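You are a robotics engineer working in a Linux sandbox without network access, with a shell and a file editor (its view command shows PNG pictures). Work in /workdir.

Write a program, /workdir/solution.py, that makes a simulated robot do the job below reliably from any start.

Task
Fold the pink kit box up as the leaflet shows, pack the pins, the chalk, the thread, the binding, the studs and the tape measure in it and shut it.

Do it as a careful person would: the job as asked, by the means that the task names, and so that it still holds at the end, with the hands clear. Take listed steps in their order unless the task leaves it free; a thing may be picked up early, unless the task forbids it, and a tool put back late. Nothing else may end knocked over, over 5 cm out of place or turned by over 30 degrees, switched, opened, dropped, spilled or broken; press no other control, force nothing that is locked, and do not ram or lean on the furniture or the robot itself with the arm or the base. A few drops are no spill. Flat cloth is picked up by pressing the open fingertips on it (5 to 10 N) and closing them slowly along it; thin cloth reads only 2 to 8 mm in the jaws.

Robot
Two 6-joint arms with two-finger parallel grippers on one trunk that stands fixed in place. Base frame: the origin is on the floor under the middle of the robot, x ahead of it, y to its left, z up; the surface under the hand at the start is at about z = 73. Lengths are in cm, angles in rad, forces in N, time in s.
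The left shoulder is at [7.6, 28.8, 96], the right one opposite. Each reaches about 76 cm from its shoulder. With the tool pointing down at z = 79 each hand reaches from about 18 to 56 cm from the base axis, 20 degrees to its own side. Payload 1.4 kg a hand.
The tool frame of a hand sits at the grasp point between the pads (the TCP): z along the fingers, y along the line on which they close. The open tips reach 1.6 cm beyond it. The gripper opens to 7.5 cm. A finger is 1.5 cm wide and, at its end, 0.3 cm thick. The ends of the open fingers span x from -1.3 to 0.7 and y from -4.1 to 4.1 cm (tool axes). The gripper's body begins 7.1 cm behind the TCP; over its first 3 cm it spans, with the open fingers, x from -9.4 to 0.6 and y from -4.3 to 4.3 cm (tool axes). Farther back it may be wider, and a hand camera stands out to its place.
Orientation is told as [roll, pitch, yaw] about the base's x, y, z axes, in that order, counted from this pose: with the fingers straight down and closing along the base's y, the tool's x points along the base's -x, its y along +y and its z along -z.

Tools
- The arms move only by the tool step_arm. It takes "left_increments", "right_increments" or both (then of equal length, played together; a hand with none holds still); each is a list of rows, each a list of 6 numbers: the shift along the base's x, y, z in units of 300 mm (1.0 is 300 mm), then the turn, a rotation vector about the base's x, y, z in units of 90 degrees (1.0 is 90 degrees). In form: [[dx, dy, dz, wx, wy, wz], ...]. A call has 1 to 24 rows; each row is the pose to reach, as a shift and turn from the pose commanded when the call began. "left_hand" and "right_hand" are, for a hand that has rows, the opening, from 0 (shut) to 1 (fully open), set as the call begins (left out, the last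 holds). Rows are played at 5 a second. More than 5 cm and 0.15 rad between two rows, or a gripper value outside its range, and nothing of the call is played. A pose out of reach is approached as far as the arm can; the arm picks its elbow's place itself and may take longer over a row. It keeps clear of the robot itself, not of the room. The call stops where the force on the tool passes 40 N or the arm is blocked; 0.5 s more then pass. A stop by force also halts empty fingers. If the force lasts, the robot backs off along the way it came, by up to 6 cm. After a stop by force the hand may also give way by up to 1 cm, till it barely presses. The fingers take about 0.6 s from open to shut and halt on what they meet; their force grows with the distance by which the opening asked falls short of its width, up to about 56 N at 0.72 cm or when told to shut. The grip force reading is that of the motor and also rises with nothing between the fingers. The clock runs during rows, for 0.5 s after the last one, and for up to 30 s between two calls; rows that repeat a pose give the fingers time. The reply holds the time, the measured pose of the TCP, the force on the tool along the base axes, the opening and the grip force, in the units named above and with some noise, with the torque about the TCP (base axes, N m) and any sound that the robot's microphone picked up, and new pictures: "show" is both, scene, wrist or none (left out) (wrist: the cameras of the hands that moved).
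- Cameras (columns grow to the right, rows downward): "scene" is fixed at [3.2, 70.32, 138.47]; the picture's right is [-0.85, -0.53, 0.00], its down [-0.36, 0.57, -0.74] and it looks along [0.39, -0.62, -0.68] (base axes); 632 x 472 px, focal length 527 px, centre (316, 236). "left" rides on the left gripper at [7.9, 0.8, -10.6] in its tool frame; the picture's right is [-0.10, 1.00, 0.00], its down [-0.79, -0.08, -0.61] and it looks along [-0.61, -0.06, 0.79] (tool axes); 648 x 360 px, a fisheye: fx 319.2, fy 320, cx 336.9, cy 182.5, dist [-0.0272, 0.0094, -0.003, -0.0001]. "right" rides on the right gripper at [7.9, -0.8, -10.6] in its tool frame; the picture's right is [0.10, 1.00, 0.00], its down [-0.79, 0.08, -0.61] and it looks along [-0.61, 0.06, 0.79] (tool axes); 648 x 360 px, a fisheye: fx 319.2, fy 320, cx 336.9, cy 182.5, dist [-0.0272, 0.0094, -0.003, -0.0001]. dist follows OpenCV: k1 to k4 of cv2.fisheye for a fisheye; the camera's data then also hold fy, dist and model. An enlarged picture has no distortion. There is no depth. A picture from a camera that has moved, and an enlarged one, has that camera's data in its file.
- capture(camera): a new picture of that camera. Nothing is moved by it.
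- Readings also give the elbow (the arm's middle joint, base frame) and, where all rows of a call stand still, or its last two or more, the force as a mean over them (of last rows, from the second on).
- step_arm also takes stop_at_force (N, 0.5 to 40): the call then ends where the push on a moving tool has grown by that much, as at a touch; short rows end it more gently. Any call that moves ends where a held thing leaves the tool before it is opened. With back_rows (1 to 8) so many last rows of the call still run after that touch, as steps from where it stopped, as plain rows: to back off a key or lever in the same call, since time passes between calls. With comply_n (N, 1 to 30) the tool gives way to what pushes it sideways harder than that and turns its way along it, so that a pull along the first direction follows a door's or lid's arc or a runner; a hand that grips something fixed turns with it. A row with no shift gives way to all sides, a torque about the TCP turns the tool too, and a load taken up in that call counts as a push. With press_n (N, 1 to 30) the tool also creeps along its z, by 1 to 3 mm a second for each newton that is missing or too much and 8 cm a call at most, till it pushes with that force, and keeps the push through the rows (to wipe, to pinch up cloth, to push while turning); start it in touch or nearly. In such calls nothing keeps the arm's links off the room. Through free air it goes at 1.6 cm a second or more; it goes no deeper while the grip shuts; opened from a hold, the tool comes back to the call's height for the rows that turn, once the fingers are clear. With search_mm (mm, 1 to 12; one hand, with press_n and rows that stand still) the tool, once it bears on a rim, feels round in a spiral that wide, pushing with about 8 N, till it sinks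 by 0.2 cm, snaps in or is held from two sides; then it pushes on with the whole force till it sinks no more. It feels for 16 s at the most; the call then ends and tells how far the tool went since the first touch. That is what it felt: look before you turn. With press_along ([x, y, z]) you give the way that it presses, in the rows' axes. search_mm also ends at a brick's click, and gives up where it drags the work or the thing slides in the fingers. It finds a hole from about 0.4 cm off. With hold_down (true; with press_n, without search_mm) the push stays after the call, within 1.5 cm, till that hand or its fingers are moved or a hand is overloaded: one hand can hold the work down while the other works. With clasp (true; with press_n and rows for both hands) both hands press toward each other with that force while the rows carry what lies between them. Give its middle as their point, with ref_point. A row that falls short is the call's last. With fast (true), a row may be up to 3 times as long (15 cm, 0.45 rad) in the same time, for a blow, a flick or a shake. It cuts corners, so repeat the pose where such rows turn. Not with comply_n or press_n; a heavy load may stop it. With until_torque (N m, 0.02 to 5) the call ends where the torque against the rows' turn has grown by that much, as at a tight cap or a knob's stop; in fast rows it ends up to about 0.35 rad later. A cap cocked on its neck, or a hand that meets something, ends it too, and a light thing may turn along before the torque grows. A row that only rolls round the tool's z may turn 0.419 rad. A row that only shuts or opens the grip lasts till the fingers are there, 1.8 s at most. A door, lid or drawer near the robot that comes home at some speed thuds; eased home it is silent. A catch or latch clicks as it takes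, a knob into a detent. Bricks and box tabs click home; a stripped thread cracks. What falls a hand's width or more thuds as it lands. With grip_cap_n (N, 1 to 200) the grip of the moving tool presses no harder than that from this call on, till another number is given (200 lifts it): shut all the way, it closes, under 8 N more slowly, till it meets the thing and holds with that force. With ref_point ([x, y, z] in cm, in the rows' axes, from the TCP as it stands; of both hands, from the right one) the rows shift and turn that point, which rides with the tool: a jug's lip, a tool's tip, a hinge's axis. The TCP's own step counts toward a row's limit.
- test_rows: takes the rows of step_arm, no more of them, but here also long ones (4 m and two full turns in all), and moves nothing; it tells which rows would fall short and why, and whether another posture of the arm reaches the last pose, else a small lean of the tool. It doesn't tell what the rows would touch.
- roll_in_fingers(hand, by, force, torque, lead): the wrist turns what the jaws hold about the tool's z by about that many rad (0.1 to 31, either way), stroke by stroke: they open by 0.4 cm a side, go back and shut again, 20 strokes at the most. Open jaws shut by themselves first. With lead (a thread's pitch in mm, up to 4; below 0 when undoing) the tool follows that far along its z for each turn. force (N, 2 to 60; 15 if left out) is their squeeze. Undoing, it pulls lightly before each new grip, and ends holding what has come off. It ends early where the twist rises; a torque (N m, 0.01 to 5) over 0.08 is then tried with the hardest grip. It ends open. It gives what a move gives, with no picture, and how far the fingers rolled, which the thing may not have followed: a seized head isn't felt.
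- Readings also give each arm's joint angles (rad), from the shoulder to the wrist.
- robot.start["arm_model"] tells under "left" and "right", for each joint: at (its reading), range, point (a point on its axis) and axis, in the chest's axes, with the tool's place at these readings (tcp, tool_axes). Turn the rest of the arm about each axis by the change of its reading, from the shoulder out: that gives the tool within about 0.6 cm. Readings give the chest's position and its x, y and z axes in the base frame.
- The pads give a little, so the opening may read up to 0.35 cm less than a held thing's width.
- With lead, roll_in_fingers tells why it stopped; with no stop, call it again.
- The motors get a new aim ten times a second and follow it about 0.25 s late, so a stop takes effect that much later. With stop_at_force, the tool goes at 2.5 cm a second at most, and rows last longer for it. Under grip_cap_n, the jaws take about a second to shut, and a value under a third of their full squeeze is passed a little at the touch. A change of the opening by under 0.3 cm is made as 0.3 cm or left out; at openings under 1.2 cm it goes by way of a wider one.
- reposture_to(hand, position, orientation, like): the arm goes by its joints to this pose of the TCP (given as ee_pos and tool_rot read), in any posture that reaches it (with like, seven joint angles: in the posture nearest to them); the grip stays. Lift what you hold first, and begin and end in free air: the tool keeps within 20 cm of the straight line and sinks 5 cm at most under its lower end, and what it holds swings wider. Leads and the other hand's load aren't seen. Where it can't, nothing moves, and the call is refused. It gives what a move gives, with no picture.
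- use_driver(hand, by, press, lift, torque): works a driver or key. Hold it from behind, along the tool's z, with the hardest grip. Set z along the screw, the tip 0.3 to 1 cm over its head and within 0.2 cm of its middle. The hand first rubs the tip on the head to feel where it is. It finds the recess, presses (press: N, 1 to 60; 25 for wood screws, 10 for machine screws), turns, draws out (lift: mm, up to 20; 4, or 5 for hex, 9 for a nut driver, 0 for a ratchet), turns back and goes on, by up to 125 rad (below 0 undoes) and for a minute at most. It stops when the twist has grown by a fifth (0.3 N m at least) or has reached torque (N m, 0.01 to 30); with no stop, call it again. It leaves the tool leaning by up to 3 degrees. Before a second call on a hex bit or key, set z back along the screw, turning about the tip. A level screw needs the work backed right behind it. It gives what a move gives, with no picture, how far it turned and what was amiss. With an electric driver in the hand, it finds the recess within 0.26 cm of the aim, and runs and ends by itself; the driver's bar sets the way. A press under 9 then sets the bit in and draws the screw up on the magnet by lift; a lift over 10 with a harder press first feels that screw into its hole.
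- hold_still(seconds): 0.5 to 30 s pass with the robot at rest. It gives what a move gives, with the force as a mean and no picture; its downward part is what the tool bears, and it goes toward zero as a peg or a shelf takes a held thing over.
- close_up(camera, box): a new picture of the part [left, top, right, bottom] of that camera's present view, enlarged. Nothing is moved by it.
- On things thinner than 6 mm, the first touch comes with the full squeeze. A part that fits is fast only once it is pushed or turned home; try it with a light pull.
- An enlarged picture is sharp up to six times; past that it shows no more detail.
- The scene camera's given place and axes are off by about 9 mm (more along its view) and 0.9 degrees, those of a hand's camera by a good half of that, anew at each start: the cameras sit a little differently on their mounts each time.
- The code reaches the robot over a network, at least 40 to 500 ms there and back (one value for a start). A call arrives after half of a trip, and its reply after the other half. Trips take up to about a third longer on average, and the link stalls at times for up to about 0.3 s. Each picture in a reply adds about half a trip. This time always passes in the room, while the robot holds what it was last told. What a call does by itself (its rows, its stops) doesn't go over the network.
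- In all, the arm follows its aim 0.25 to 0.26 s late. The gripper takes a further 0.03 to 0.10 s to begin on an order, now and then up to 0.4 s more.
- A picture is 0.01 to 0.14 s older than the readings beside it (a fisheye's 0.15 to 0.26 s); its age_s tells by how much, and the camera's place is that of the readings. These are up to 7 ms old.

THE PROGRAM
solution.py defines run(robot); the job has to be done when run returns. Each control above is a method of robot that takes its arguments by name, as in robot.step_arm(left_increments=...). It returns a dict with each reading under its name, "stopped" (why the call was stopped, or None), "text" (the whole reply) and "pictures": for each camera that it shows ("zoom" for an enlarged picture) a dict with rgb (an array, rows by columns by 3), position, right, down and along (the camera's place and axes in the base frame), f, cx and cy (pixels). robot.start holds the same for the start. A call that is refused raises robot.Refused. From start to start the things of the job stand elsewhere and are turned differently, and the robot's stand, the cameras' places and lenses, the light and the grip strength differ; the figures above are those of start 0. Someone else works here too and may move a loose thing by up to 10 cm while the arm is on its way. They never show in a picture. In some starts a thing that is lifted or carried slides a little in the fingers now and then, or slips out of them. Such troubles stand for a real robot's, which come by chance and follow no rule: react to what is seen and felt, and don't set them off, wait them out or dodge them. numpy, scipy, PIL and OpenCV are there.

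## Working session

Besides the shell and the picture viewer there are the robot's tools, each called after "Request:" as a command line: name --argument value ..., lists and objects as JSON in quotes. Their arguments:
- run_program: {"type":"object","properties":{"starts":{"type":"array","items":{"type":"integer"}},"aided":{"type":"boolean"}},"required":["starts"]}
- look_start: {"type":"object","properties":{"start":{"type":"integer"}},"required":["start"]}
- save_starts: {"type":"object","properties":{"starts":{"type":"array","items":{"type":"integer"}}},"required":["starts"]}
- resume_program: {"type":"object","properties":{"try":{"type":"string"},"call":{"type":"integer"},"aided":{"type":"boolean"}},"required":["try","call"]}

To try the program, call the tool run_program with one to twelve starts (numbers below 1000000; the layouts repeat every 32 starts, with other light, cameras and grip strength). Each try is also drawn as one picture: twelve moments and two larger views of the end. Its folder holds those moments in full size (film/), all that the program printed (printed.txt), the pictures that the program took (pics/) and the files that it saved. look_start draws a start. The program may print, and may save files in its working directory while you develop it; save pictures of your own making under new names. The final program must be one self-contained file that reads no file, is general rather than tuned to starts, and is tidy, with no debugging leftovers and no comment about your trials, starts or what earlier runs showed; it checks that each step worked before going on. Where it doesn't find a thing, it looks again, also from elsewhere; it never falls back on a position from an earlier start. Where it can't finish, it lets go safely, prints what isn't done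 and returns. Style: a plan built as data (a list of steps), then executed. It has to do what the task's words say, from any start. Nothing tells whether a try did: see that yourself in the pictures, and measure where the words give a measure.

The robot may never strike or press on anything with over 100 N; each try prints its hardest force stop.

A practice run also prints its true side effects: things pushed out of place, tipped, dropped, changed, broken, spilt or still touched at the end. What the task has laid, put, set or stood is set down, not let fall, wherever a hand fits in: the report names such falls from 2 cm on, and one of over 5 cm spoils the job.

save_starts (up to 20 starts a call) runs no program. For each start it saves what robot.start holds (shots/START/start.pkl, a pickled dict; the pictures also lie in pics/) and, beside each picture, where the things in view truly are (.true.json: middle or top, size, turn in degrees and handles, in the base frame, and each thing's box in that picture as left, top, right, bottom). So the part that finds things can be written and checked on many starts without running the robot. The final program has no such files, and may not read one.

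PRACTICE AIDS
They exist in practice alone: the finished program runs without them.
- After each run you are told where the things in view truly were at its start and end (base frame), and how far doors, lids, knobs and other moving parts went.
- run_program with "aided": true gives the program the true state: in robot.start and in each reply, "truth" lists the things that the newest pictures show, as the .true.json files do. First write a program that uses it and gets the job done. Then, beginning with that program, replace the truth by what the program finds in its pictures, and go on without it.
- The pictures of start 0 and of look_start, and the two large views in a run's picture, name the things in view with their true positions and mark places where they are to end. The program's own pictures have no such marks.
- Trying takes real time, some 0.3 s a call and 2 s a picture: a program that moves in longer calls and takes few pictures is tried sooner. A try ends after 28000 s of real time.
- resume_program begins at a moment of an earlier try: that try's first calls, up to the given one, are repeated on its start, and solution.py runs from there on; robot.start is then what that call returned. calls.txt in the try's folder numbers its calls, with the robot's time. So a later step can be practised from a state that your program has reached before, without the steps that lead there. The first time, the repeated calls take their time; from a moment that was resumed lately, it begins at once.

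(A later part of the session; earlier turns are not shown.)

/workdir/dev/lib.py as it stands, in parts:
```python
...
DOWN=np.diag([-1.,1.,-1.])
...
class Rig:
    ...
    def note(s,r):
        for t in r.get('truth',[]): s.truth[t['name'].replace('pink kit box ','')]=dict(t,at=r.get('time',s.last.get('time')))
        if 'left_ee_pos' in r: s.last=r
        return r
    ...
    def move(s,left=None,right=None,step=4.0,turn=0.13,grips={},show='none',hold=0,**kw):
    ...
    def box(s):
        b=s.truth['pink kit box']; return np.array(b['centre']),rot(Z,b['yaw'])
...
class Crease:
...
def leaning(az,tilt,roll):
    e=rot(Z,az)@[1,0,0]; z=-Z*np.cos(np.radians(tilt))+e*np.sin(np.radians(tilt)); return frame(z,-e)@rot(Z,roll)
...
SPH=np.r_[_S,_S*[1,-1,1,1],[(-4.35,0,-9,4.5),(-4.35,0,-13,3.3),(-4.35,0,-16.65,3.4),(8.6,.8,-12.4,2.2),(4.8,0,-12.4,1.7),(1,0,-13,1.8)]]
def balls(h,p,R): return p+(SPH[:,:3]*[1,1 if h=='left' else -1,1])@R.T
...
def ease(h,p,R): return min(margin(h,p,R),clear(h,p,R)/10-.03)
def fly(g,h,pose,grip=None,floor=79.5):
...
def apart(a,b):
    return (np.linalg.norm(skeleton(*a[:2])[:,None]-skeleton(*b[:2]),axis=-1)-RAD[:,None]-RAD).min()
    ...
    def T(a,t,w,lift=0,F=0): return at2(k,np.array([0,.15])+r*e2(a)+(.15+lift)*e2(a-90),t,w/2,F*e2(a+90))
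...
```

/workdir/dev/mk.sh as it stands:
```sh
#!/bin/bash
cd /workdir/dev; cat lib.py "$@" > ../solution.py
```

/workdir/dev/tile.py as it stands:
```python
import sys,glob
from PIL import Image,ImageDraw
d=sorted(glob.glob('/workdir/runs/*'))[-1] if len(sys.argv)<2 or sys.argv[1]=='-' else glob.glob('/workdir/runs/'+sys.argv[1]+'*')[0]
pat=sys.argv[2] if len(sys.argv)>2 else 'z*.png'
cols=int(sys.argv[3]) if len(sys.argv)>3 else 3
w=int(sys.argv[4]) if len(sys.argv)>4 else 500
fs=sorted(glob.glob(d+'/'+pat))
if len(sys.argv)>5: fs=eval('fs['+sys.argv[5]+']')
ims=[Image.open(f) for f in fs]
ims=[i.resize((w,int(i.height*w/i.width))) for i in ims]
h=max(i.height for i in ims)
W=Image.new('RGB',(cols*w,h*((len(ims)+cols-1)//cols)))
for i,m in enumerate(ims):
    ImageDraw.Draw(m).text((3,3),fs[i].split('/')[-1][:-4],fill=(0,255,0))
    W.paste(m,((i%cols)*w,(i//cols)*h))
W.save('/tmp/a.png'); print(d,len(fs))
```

Request:
resume_program --try "060_start28" --call 533 --aided true

```text
start 28: the program ran to its end; ended at 1166 s after 82 calls; force stops 0; side effects: none; picture: runs/063_start28/film.png
truly, at the start (base frame, cm): pink kit box middle [32.7, 8.0, 73.1], turned -87.0 degrees; pins middle [40.3, -15.1, 74.8], turned -32.0 degrees; pink kit box inside top [32.9, 8.1, 73.3], turned -87.0 degrees; chalk middle [42.8, -28.0, 74.7], turned -42.0 degrees; thread middle [29.7, -29.7, 74.8], turned -28.0 degrees; binding middle [37.5, -35.3, 74.8], turned -39.0 degrees; studs middle [48.1, -20.7, 74.8], turned -36.0 degrees; tape measure middle [35.2, -22.5, 74.8], turned -36.0 degrees; pink kit box front wall middle [22.2, 7.4, 73.1], turned to -0.0 degrees (shut 90.0, open 0.0); pink kit box right front ear middle [22.8, -5.6, 73.1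], turned to -0.0 degrees (shut 90.0, open 0.0); small work board middle [38.9, -25.2, 73.4], turned -36.0 degrees; pink kit box right side middle [33.5, -5.0, 73.1], turned to 0.0 degrees (shut 90.0, open 0.0); pink kit box wall top middle [19.4, 7.3, 73.1], turned to -0.0 degrees (shut 90.0, open 0.0); pink kit box inner wall middle [16.7, 7.1, 73.1], turned to -0.0 degrees (shut 90.0, open 0.0); pink kit box back wall middle [43.3, 8.7, 73.1], turned to -0.0 degrees (shut 90.0, open 0.0); pink kit box right back ear middle [44.0, -4.4, 73.1], turned to 0.0 degrees (shut 90.0, open 0.0)
truly, at the end (base frame, cm): pink kit box middle [31.0, 8.8, 73.1], turned -10.0 degrees; pink kit box inside top [31.1, 9.0, 73.3], turned -10.0 degrees; pink kit box wall top middle [29.6, 1.1, 78.0], turned to 77.8 degrees (shut 90.0, open 0.0); pink kit box inner wall middle [29.7, 1.5, 75.7], turned to 101.2 degrees (shut 90.0, open 0.0); pink kit box front wall middle [29.6, 0.8, 75.6], turned to 89.5 degrees (shut 90.0, open 0.0); pink kit box lid flap middle [29.8, 1.9, 75.3], turned to 84.8 degrees (shut 90.0, open 0.0); pink kit box back wall middle [32.5, 16.9, 75.6], turned to 87.6 degrees (shut 90.0, open 0.0); pink kit box lid middle [31.2, 9.5, 77.6], turned to 94.9 degrees (shut 90.0, open 0.0); pink kit box left front ear middle [22.0, 2.5, 75.6], turned to 89.6 degrees (shut 90.0, open 0.0); pink kit box left back ear middle [24.6, 18.0, 75.6], turned to 89.4 degrees (shut 90.0, open 0.0); pink kit box right side middle [41.5, 6.9, 75.6], turned to 89.7 degrees (shut 90.0, open 0.0); pink kit box left lid wing middle [21.2, 11.1, 75.8], turned to 92.8 degrees (shut 90.0, open 0.0); pink kit box left side middle [20.6, 10.7, 75.6], turned to 89.9 degrees (shut 90.0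, open 0.0); small work board middle [38.9, -25.2, 73.4], turned -36.0 degrees
truly, parts that move: pink kit box front wall turns from 90 (shut) to 0 (open) degrees: -0 at the start, -0 to 89.5 on the way, 89.5 at the end; pink kit box right front ear turns from 90 (shut) to 0 (open) degrees: -0 at the start, -0 to -0 on the way, -0 at the end; pink kit box right side turns from 90 (shut) to 0 (open) degrees: 0 at the start, 0 to 89.7 on the way, 89.7 at the end; pink kit box wall top turns from 90 (shut) to 0 (open) degrees: -0 at the start, -0 to 78.3 on the way, 77.8 at the end; pink kit box inner wall turns from 90 (shut) to 0 (open) degrees: -0 at the start, -0 to 101.2 on the way, 101.2 at the end; pink kit box back wall turns from 90 (shut) to 0 (open) degrees: -0 at the start, -0 to 90.6 on the way, 87.6 at the end; pink kit box right back ear turns from 90 (shut) to 0 (open) degrees: 0 at the start, 0 to 91.4 on the way, 91.4 at the end; pink kit box lid turns from 90 (shut) to 0 (open) degrees: 15.1 at the start, 10.4 to 94.9 on the way, 94.9 at the end
7 t=-40 w=7.5 G=0.1 Fo=1.0 Fz=2.6 | [30.9, 7.7] -11.0 bw=90 rlw=93 l=52 llw=93? lf=57
1065.4 free lF[2.5 0.5 1.7] w=7.5 [30.9, 7.7, 73.1] -11.0 0 bw=90 rlw=93 l=52 llw=93 lf=57
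1069.3 captured rF[-1.8 -1.   1.9] w=7.5 [30.9, 7.7, 73.1] -11.0 0 bw=90 rlw=93? l=66 llw=93 lf=57
    e [ 0.01  0.21 -0.31] [-0.48 -0.43  0.12]
1071.9 fold 66 50 w5.58 u=3.47 v=10.60 t=-6 w=5.6 G=0.3 Fo=2.8 Fz=0.8 | [30.9, 7.7] -11.0 bw=90 rlw=93? l=65 llw=93 lf=57
1071.9  lF[1.3 0.9 0.9] w=7.5 [30.9, 7.7, 73.1] -11.0 0 bw=90 rlw=93? l=65 llw=93 lf=57
    e [0.01 0.42 0.38] [ 1.69 -0.08 -0.22]
1073.5 fold 66 64 w5.01 u=3.65 v=9.80 t=-11 w=5.01 G=0.8 Fo=-2.0 Fz=0.4 | [30.9, 7.7] -11.0 bw=88 rlw=93? l=70 llw=93 lf=64
1073.5  lF[2.  1.2 0.4] w=7.5 [30.9, 7.7, 73.1] -11.0 0 bw=88 rlw=93? l=70 llw=93 lf=64
    e [0.08 0.04 0.21] [ 0.61  0.08 -0.09]
1075.1 fold 66 78 w4.23 u=3.03 v=10.10 t=-17 w=4.22 G=0.3 Fo=-2.4 Fz=-0.1 | [30.9, 7.7] -11.0 bw=85 rlw=93? l=74 llw=93 lf=68
1075.1  lF[1.4 0.2 0.7] w=7.5 [30.9, 7.7, 73.1] -11.0 0 bw=85 rlw=93? l=74 llw=93 lf=68
    e [0.35 0.52 0.25] [ 1.32 -0.87  0.07]
1076.8 fold 66 92 w3.55 u=3.14 v=10.28 t=-20 w=3.53 G=0.7 Fo=-0.4 Fz=1.5 | [30.9, 7.7] -11.0 bw=85 rlw=93? l=74 llw=93 lf=71
1076.8  lF[ 1.6 -0.1  0.7] w=7.5 [30.9, 7.7, 73.1] -11.0 0 bw=85 rlw=93? l=74 llw=93 lf=71
    e [0.46 0.61 0.53] [ 1.9  -0.94  0.2 ]
1078.6 fold 67 105 w3.05 u=2.82 v=10.21 t=-24 w=3.05 G=0.8 Fo=0.9 Fz=0.9 | [30.9, 7.7] -11.0 bw=85 rlw=93? l=74 llw=93 lf=84
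1078.6  lF[1.7 1.2 1.5] w=7.5 [30.9, 8.8, 73.1] -11.0 0 bw=85 rlw=93? l=74 llw=93 lf=84
    e [0.34 0.3  0.35] [ 0.62 -1.    0.28]
1080.8 fold 73 104 w3.08 u=3.03 v=9.29 t=-31 w=3.05 G=1.0 Fo=-1.7 Fz=0.3 | [31.0, 8.9] -11.0 bw=86 rlw=93? l=78 llw=93 lf=88
1080.8  lF[1.4 2.  0.8] w=7.5 [31.0, 8.9, 73.1] -11.0 0 bw=86 rlw=93? l=78 llw=93 lf=88
    e [ 0.15 -0.05 -0.37] [-0.64 -0.49  0.17]
1082.7 fold 79 103 w3.11 u=3.08 v=8.85 t=-38 w=3.05 G=1.3 Fo=3.0 Fz=3.4 | [31.1, 9.1] -10.0 bw=86 rlw=93? l=80 llw=93 lf=92
1082.7  lF[1.6 1.2 1.8] w=7.5 [31.1, 9.1, 73.1] -10.0 0 bw=86 rlw=93? l=80 llw=93 lf=92
1085.6 let rF[-1.  -1.3  2.5] w=3.04 [31.1, 9.1, 73.1] -10.0 0 bw=86 rlw=93? l=80 llw=93 lf=91
1089.6 home rF[0.93 0.88 5.78] w=5.14 [31.0, 8.8, 73.1] -10.0 0 bw=88 rlw=93? l=94 llw=93 lf=85
1103.0 up rF[-0.1 -0.3 -1. ] w=5.14 [31.0, 8.8, 73.1] -10.0 0 bw=88 rlw=93? l=95 llw=93 lf=85
1134.0 later [31.0, 8.8, 73.1] -10.0 0 bw=88 rlw=93? l=95 llw=93 lf=85
1165.2 later [31.0, 8.8, 73.1] -10.0 0 bw=88 rlw=93? l=95 llw=93 lf=85
```

```bash
cd /workdir
python3 dev/tile.py - 'z*.png' 3 500
```

```text
/workdir/runs/063_start28 5
```

View /tmp/a.png

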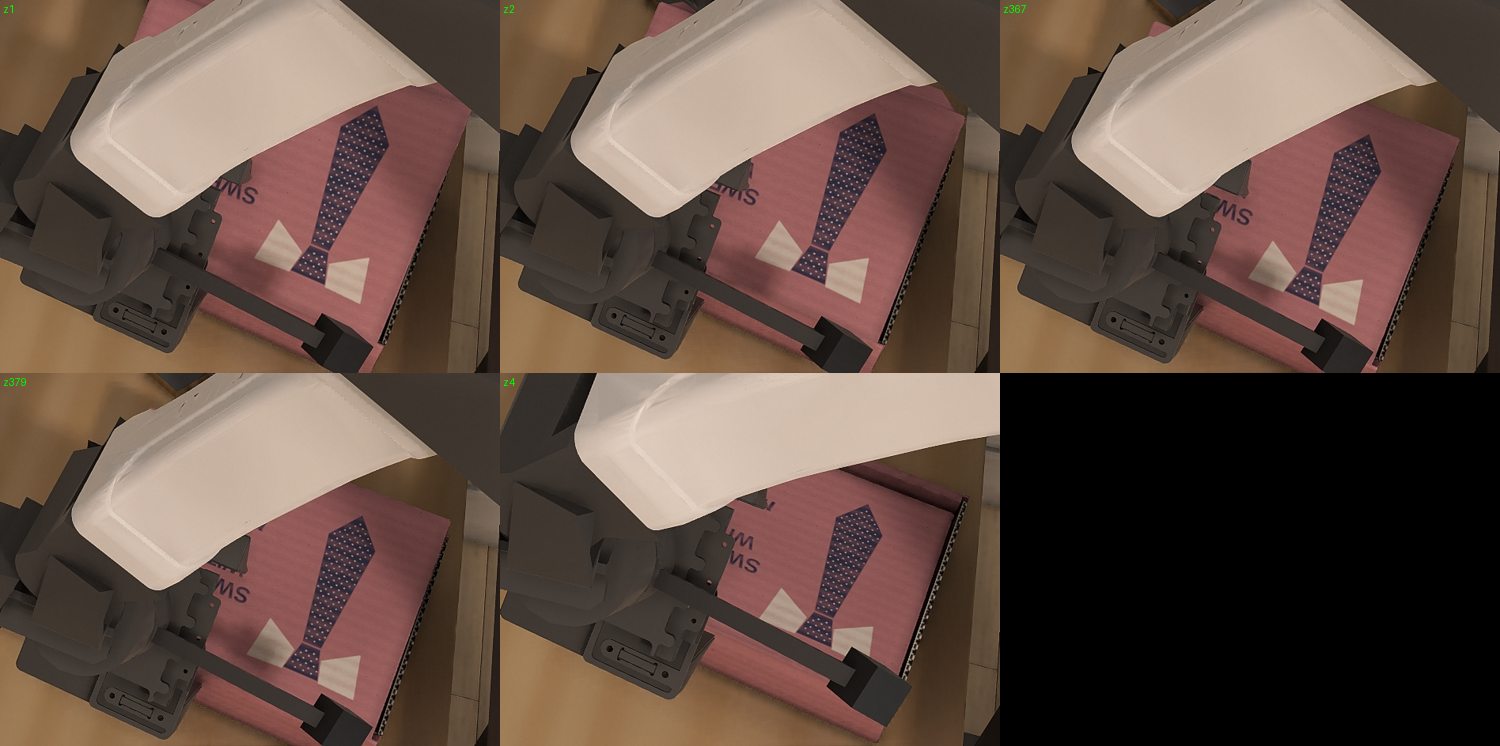

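```bash
cd /workdir; for r in 027 033 037 043 046; do ls runs/$r*/pics/*left.png | wc -l; done; python3 - <<'E'
import glob
from PIL import Image,ImageDraw
fs=[]
for r,idx in(('027',(2,3,7)),('037',(0,2,5)),('046',(0,2,3,9,12,-1))):
    L=sorted(glob.glob(f'runs/{r}*/pics/*left.png')); fs+=[L[i] for i in idx]
W=Image.new('RGB',(3*648,4*360))
for i,f in enumerate(fs):
    m=Image.open(f); ImageDraw.Draw(m).text((3,3),f[5:],fill=(0,255,0)); W.paste(m,((i%3)*648,(i//3)*360))
W.save('/tmp/a.png')
E
```

```text
30
21
18
19
37
```

View /tmp/a.png

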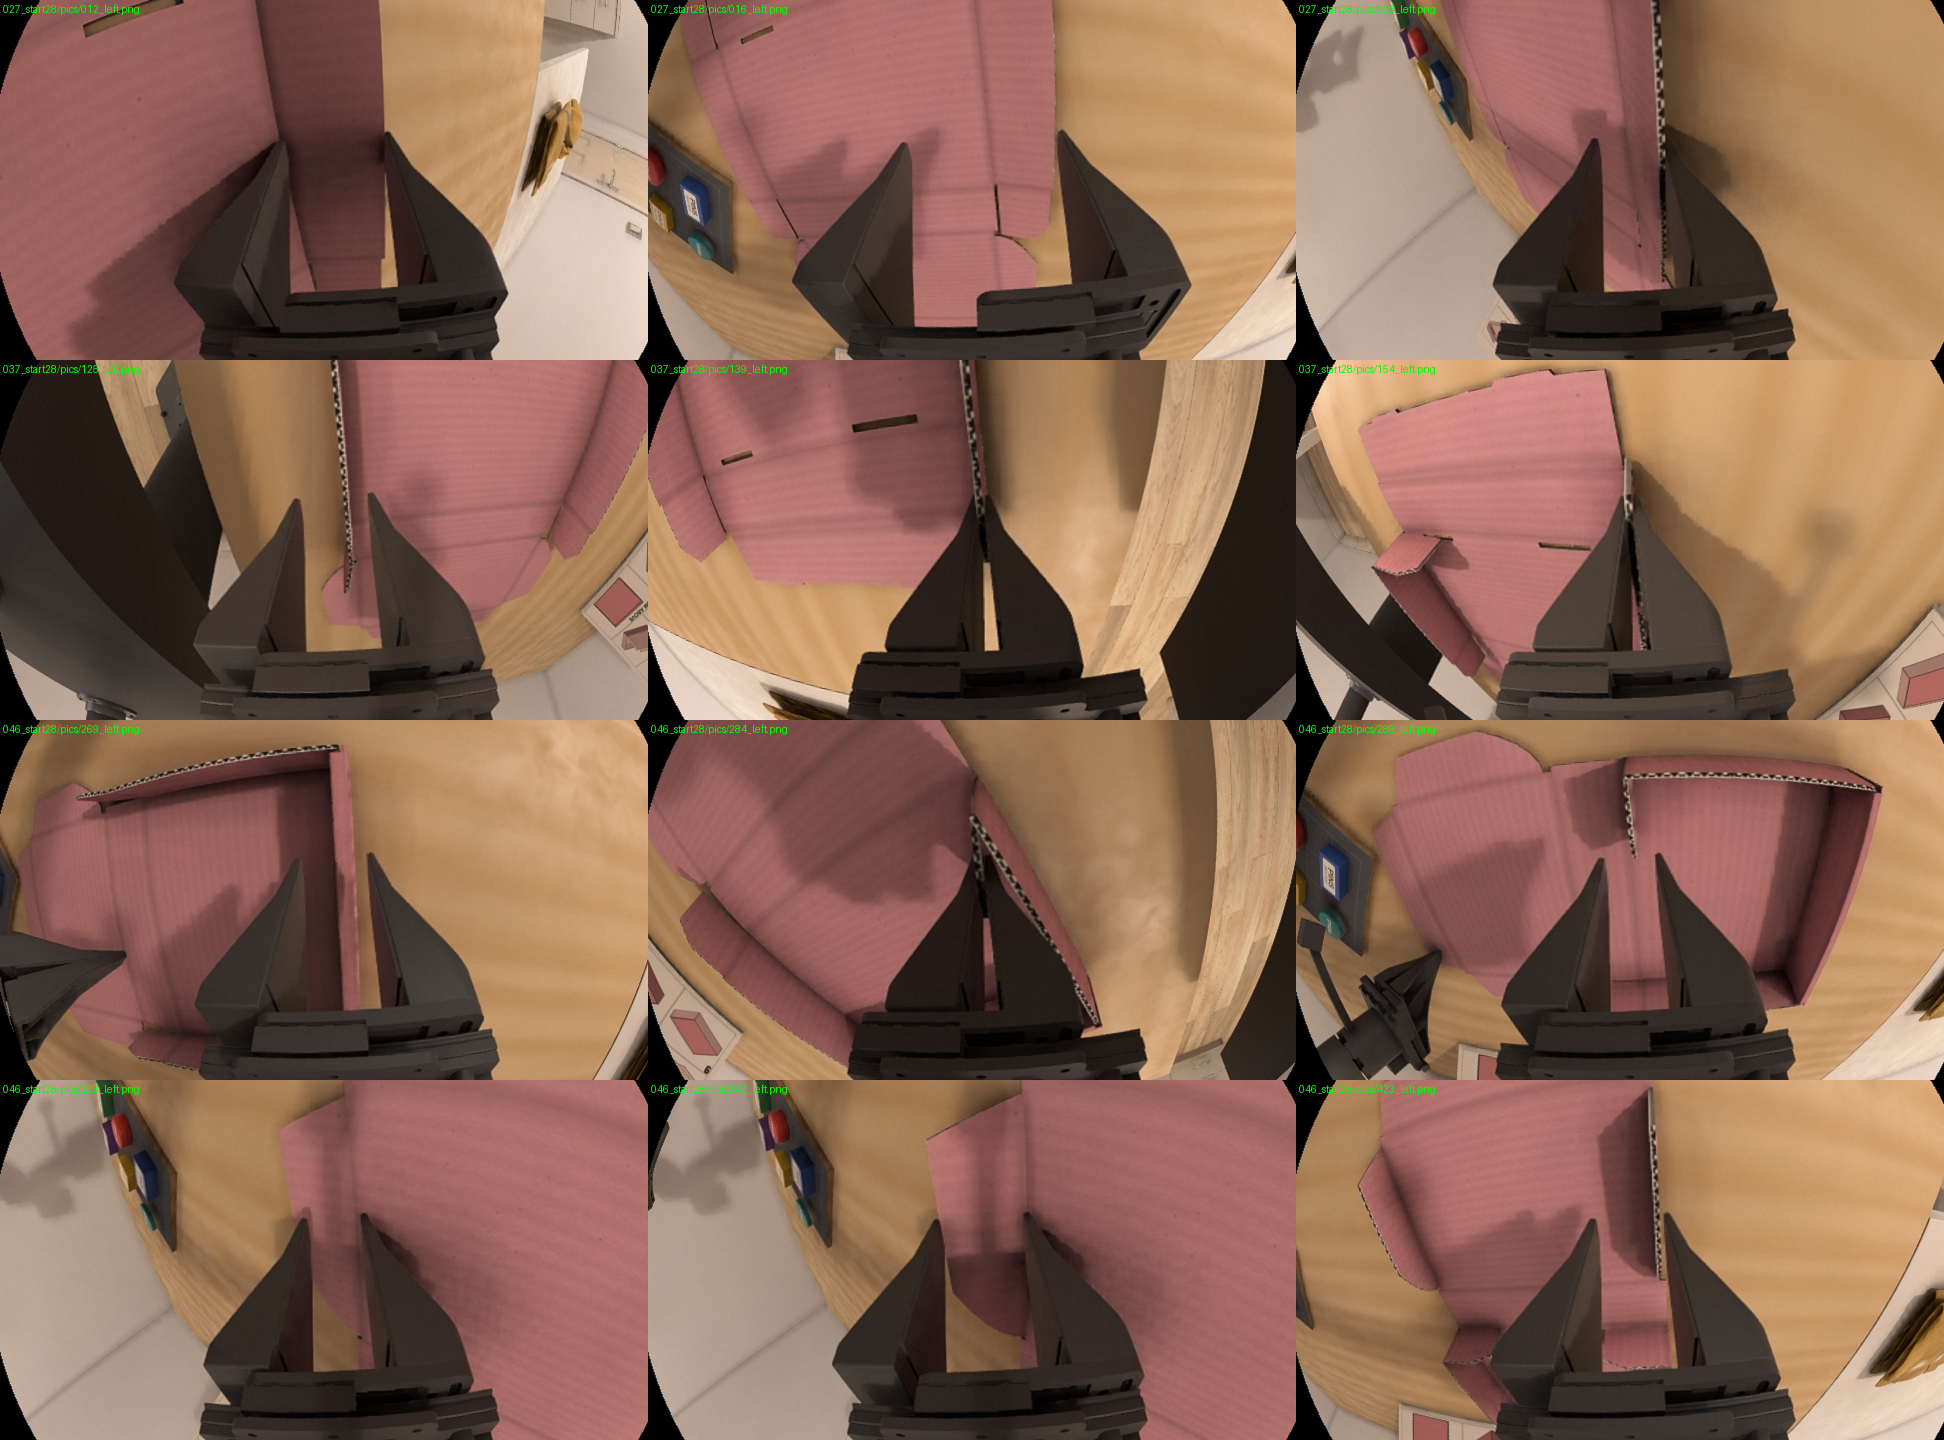

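```bash
cd /workdir; cat > dev/e29.py <<'E'
def main(g):
    rng=np.random.default_rng(1); out=[]; g.note(g.r.capture(camera='scene')); c,B=g.box()
    for h,o,park in(('left','right',[25,-38,98.]),('right','left',[22,52,98.])):
        fly(g,o,(np.array(park),DOWN)); n=0
        while n<(34 if h=='left' else 22):
            R=leaning(rng.uniform(0,360),rng.choice([0,10,25,40,50]),rng.uniform(-180,180)); p=c+B@[rng.uniform(-14,14),rng.uniform(-14,26),0]; p[2]=rng.uniform(81,90)
            if ease(h,p,R)<.1 or (balls(h,p,R)[:,2]-SPH[:,3]).min()<78 or p[0]>54 or apart((h,(p,R)),(o,g.cmd[o]))<8: continue
            C=p+R@[7.9,0,-10.6]; a=R@[-.61,0,.79]; q=B.T@(C+a*(C[2]-73)/max(.01,-a[2])-c)
            if abs(q[0])>14 or not -14<q[1]<26: continue
            try: fly(g,h,(p,R),floor=78)
            except Quit: continue
            r=g.move(**{h:[(p,R)]},hold=1,show='wrist'); n+=1
            out.append(dict(h=h,cmd=(p,R),r={k:v for k,v in r.items() if k not in('text','truth')})); pickle.dump((out,c,B,g.r.start['arm_model']),open('cal.pkl','wb'))
    print(len(out),out[0]['r'].keys(),out[0]['r']['pictures']['left'].keys())
E
dev/mk.sh e29.py
```

```text
(no output)
```

Request:
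run_program --starts '[28,13]' --aided true

```text
start 28: the program ran to its end; ended at 298 s after 126 calls; force stops 0; side effects: none; picture: runs/064_start28/film.png
truly, at the start (base frame, cm): pink kit box middle [32.7, 8.0, 73.1], turned -87.0 degrees; pins middle [40.3, -15.1, 74.8], turned -32.0 degrees; pink kit box inside top [32.9, 8.1, 73.3], turned -87.0 degrees; chalk middle [42.8, -28.0, 74.7], turned -42.0 degrees; thread middle [29.7, -29.7, 74.8], turned -28.0 degrees; binding middle [37.5, -35.3, 74.8], turned -39.0 degrees; studs middle [48.1, -20.7, 74.8], turned -36.0 degrees; tape measure middle [35.2, -22.5, 74.8], turned -36.0 degrees; pink kit box front wall middle [22.2, 7.4, 73.1], turned to -0.0 degrees (shut 90.0, open 0.0); pink kit box right front ear middle [22.8, -5.6, 73.1], turned to -0.0 degrees (shut 90.0, open 0.0); small work board middle [38.9, -25.2, 73.4], turned -36.0 degrees; pink kit box right side middle [33.5, -5.0, 73.1], turned to 0.0 degrees (shut 90.0, open 0.0); pink kit box wall top middle [19.4, 7.3, 73.1], turned to -0.0 degrees (shut 90.0, open 0.0); pink kit box inner wall middle [16.7, 7.1, 73.1], turned to -0.0 degrees (shut 90.0, open 0.0); pink kit box back wall middle [43.3, 8.7, 73.1], turned to -0.0 degrees (shut 90.0, open 0.0); pink kit box right back ear middle [44.0, -4.4, 73.1], turned to 0.0 degrees (shut 90.0, open 0.0)
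truly, at the end (base frame, cm): pink kit box middle [32.7, 8.0, 73.1], turned -87.0 degrees; pins middle [40.3, -15.1, 74.8], turned -32.0 degrees; pink kit box inside top [32.9, 8.1, 73.3], turned -87.0 degrees; chalk middle [42.8, -28.0, 74.7], turned -42.0 degrees; thread middle [29.7, -29.7, 74.8], turned -28.0 degrees; binding middle [37.5, -35.3, 74.8], turned -39.0 degrees; studs middle [48.1, -20.7, 74.8], turned -36.0 degrees; tape measure middle [35.2, -22.5, 74.8], turned -36.0 degrees; pink kit box right back ear middle [44.0, -4.4, 73.1], turned to 0.0 degrees (shut 90.0, open 0.0); pink kit box back wall middle [43.3, 8.7, 73.1], turned to -0.0 degrees (shut 90.0, open 0.0); pink kit box right side middle [33.5, -5.0, 73.1], turned to 0.0 degrees (shut 90.0, open 0.0); pink kit box right lid wing middle [54.3, -2.7, 73.1], turned to 0.0 degrees (shut 90.0, open 0.0); pink kit box lid middle [53.3, 9.3, 73.1], turned to 0.0 degrees (shut 90.0, open 0.0); pink kit box right front ear middle [22.8, -5.6, 73.1], turned to -0.0 degrees (shut 90.0, open 0.0); pink kit box left back ear middle [42.4, 21.7, 73.1], turned to 0.0 degrees (shut 90.0, open 0.0); pink kit box front wall middle [22.2, 7.4, 73.1], turned to -0.0 degrees (shut 90.0, open 0.0)
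truly, parts that move: pink kit box front wall turns from 90 (shut) to 0 (open) degrees: -0 at the start, -0 to -0 on the way, -0 at the end; pink kit box right front ear turns from 90 (shut) to 0 (open) degrees: -0 at the start, -0 to -0 on the way, -0 at the end; pink kit box right side turns from 90 (shut) to 0 (open) degrees: 0 at the start, 0 to 0 on the way, 0 at the end; pink kit box wall top turns from 90 (shut) to 0 (open) degrees: -0 at the start, -0 to -0 on the way, -0 at the end; pink kit box inner wall turns from 90 (shut) to 0 (open) degrees: -0 at the start, -0 to -0 on the way, -0 at the end; pink kit box back wall turns from 90 (shut) to 0 (open) degrees: -0 at the start, -0 to -0 on the way, -0 at the end; pink kit box right back ear turns from 90 (shut) to 0 (open) degrees: 0 at the start, 0 to 0 on the way, 0 at the end; pink kit box left front ear turns from 90 (shut) to 0 (open) degrees: -0 at the start, -0 to -0 on the way, -0 at the end
56 dict_keys(['stopped', 'time', 'left_ee_pos', 'left_tool_rot', 'left_wrist_force', 'left_mean force', 'left_moment', 'left_grip_width', 'left_grasp_force', 'left_joint angles', 'left_elbow', 'right_ee_pos', 'right_tool_rot', 'right_wrist_force', 'right_mean force', 'right_moment', 'right_grip_width', 'right_grasp_force', 'right_joint angles', 'right_elbow', "left joints allow a turn about the tool's z of", 'chest position', 'chest axes', 'pictures']) dict_keys(['position', 'right', 'down', 'along', 'f', 'cx', 'cy', 'fy', 'dist', 'model', 'age_s', 'rgb'])

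start 13: the program ran to its end; ended at 382 s after 135 calls; force stops 0; side effects: none; picture: runs/064_start13/film.png
truly, at the start (base frame, cm): pink kit box middle [52.6, 20.3, 73.1], turned 25.0 degrees; pins middle [60.5, -21.4, 74.8], turned -114.0 degrees; pink kit box inside top [52.5, 20.4, 73.3], turned 25.0 degrees; chalk middle [48.1, -25.7, 74.7], turned -124.0 degrees; thread middle [44.6, -13.0, 74.8], turned -110.0 degrees; binding middle [40.1, -21.5, 74.8], turned -121.0 degrees; studs middle [56.1, -29.9, 74.8], turned -118.0 degrees; tape measure middle [52.5, -17.4, 74.8], turned -118.0 degrees; pink kit box left side middle [40.8, 14.7, 73.1], turned to 0.0 degrees (shut 90.0, open 0.0); pink kit box left back ear middle [36.3, 24.2, 73.1], turned to 0.0 degrees (shut 90.0, open 0.0); pink kit box left front ear middle [45.4, 5.0, 73.1], turned to -0.0 degrees (shut 90.0, open 0.0); pink kit box left lid wing middle [32.8, 34.1, 73.1], turned to 0.0 degrees (shut 90.0, open 0.0); pink kit box back wall middle [48.1, 29.9, 73.1], turned to -0.0 degrees (shut 90.0, open 0.0); pink kit box front wall middle [57.1, 10.7, 73.1], turned to -0.0 degrees (shut 90.0, open 0.0); pink kit box wall top middle [58.3, 8.2, 73.1], turned to -0.0 degrees (shut 90.0, open 0.0); pink kit box inner wall middle [59.4, 5.8, 73.1], turned to -0.0 degrees (shut 90.0, open 0.0)
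truly, at the end (base frame, cm): pink kit box middle [52.6, 20.3, 73.1], turned 25.0 degrees; pins middle [60.5, -21.4, 74.8], turned -114.0 degrees; pink kit box inside top [52.5, 20.4, 73.3], turned 25.0 degrees; chalk middle [48.1, -25.7, 74.7], turned -124.0 degrees; thread middle [44.6, -13.0, 74.8], turned -110.0 degrees; binding middle [40.1, -21.5, 74.8], turned -121.0 degrees; studs middle [56.1, -29.9, 74.8], turned -118.0 degrees; tape measure middle [52.5, -17.4, 74.8], turned -118.0 degrees; pink kit box left back ear middle [36.3, 24.2, 73.1], turned to 0.0 degrees (shut 90.0, open 0.0); pink kit box left lid wing middle [32.8, 34.1, 73.1], turned to 0.0 degrees (shut 90.0, open 0.0); pink kit box back wall middle [48.1, 29.9, 73.1], turned to -0.0 degrees (shut 90.0, open 0.0); pink kit box lid middle [43.8, 38.9, 73.1], turned to 0.0 degrees (shut 90.0, open 0.0); pink kit box left side middle [40.8, 14.7, 73.1], turned to 0.0 degrees (shut 90.0, open 0.0); pink kit box lid flap middle [39.7, 47.6, 73.1], turned to 0.0 degrees (shut 90.0, open 0.0); pink kit box right back ear middle [59.9, 35.4, 73.1], turned to 0.0 degrees (shut 90.0, open 0.0); pink kit box right lid wing middle [54.6, 44.4, 73.1], turned to 0.0 degrees (shut 90.0, open 0.0)
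truly, parts that move: pink kit box left side turns from 90 (shut) to 0 (open) degrees: 0 at the start, 0 to 0 on the way, 0 at the end; pink kit box left back ear turns from 90 (shut) to 0 (open) degrees: 0 at the start, 0 to 0 on the way, 0 at the end; pink kit box left front ear turns from 90 (shut) to 0 (open) degrees: -0 at the start, -0 to -0 on the way, -0 at the end; pink kit box left lid wing turns from 90 (shut) to 0 (open) degrees: 0 at the start, 0 to 0 on the way, 0 at the end; pink kit box back wall turns from 90 (shut) to 0 (open) degrees: -0 at the start, -0 to -0 on the way, -0 at the end; pink kit box front wall turns from 90 (shut) to 0 (open) degrees: -0 at the start, -0 to -0 on the way, -0 at the end; pink kit box wall top turns from 90 (shut) to 0 (open) degrees: -0 at the start, -0 to -0 on the way, -0 at the end; pink kit box inner wall turns from 90 (shut) to 0 (open) degrees: -0 at the start, -0 to -0 on the way, -0 at the end
56 dict_keys(['stopped', 'time', 'left_ee_pos', 'left_tool_rot', 'left_wrist_force', 'left_mean force', 'left_moment', 'left_grip_width', 'left_grasp_force', 'left_joint angles', 'left_elbow', 'right_ee_pos', 'right_tool_rot', 'right_wrist_force', 'right_mean force', 'right_moment', 'right_grip_width', 'right_grasp_force', 'right_joint angles', 'right_elbow', "left joints allow a turn about the tool's z of", 'chest position', 'chest axes', 'pictures']) dict_keys(['position', 'right', 'down', 'along', 'f', 'cx', 'cy', 'fy', 'dist', 'model', 'age_s', 'rgb'])
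```

```bash
cd /workdir; ls runs | tail -3; python3 - <<'E'
import pickle,numpy as np,json,glob,cv2
for s in range(0,32,2):
    st=pickle.load(open(f'shots/{s}/start.pkl','rb')); o=[]
    for c in('scene','left','right'):
        f=np.log(cv2.GaussianBlur(st['pictures'][c]['rgb'].astype('f4'),(0,0),1)+6); a,b=f[...,0]-f[...,1],f[...,2]-f[...,1]
        m=(a>.3)&(b>-.2)&(a<.9)&(b<.3); w=(b<-.25)&(a>.05)&(a<.45); d=(f[...,1]<np.log(70))&(a<.3)&(a>-.2)&(b>-.3)
        o.append(f"{c[0]} pink {m.mean():.2f} {np.median(a[m]):.2f} {np.median(b[m]):.2f} L{np.exp(np.median(f[...,0][m])):.0f} wood {np.median(a[w]):.2f} {np.median(b[w]):.2f}" if m.any() else '-')
    print(s,' | '.join(o))
E
```

```text
063_start28
064_start13
064_start28
0 s pink 0.14 0.36 -0.03 L214 wood 0.20 -0.34 | l pink 0.23 0.38 -0.04 L200 wood 0.23 -0.36 | r pink 0.08 0.34 -0.01 L208 wood 0.20 -0.33
2 s pink 0.06 0.35 0.04 L156 wood 0.18 -0.28 | l pink 0.25 0.33 0.04 L217 wood 0.17 -0.28 | r pink 0.01 0.35 0.03 L158 wood 0.18 -0.28
4 s pink 0.06 0.39 0.00 L163 wood 0.22 -0.32 | l pink 0.20 0.36 0.04 L153 wood 0.19 -0.29 | r pink 0.02 0.38 0.01 L205 wood 0.22 -0.30
6 s pink 0.15 0.47 -0.05 L160 wood 0.31 -0.38 | l pink 0.21 0.42 -0.01 L168 wood 0.25 -0.33 | r pink 0.08 0.42 -0.03 L201 wood 0.27 -0.35
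8 s pink 0.10 0.38 -0.01 L223 wood 0.23 -0.31 | l pink 0.25 0.43 -0.03 L185 wood 0.28 -0.35 | r pink 0.11 0.40 -0.04 L190 wood 0.26 -0.36
10 s pink 0.15 0.38 0.01 L192 wood 0.22 -0.31 | l pink 0.24 0.39 -0.01 L162 wood 0.23 -0.33 | r pink 0.12 0.41 -0.03 L190 wood 0.25 -0.35
12 s pink 0.09 0.37 -0.03 L200 wood 0.22 -0.35 | l pink 0.18 0.36 -0.02 L157 wood 0.20 -0.34 | r pink 0.08 0.38 -0.05 L193 wood 0.23 -0.37
14 s pink 0.12 0.38 -0.03 L195 wood 0.23 -0.35 | l pink 0.19 0.38 -0.00 L163 wood 0.22 -0.33 | r pink 0.10 0.38 -0.00 L188 wood 0.23 -0.32
16 s pink 0.13 0.36 0.02 L208 wood 0.20 -0.29 | l pink 0.21 0.37 0.03 L214 wood 0.22 -0.29 | r pink 0.11 0.35 0.03 L226 wood 0.21 -0.29
18 s pink 0.14 0.40 -0.05 L229 wood 0.25 -0.36 | l pink 0.25 0.39 -0.01 L178 wood 0.23 -0.33 | r pink 0.14 0.38 0.00 L199 wood 0.23 -0.31
20 s pink 0.10 0.36 -0.05 L241 wood 0.21 -0.36 | l pink 0.22 0.41 -0.07 L184 wood 0.25 -0.38 | r pink 0.13 0.38 -0.06 L223 wood 0.24 -0.38
22 s pink 0.11 0.38 -0.03 L211 wood 0.23 -0.34 | l pink 0.11 0.37 -0.01 L208 wood 0.21 -0.33 | r pink 0.09 0.37 -0.04 L202 wood 0.22 -0.35
24 s pink 0.09 0.32 0.02 L240 wood 0.17 -0.28 | l pink 0.15 0.31 0.04 L183 wood 0.16 -0.28 | r pink 0.06 0.35 0.01 L232 wood 0.21 -0.30
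26 s pink 0.08 0.31 0.01 L210 wood 0.16 -0.30 | l pink 0.22 0.38 -0.02 L180 wood 0.22 -0.34 | r pink 0.10 0.38 -0.01 L198 wood 0.23 -0.33
28 s pink 0.14 0.39 -0.03 L180 wood 0.23 -0.35 | l pink 0.26 0.43 -0.04 L161 wood 0.27 -0.36 | r pink 0.15 0.38 -0.03 L192 wood 0.23 -0.35
30 s pink 0.10 0.43 -0.03 L195 wood 0.26 -0.35 | l pink 0.29 0.45 -0.02 L194 wood 0.30 -0.35 | r pink 0.10 0.44 -0.03 L166 wood 0.29 -0.35
```

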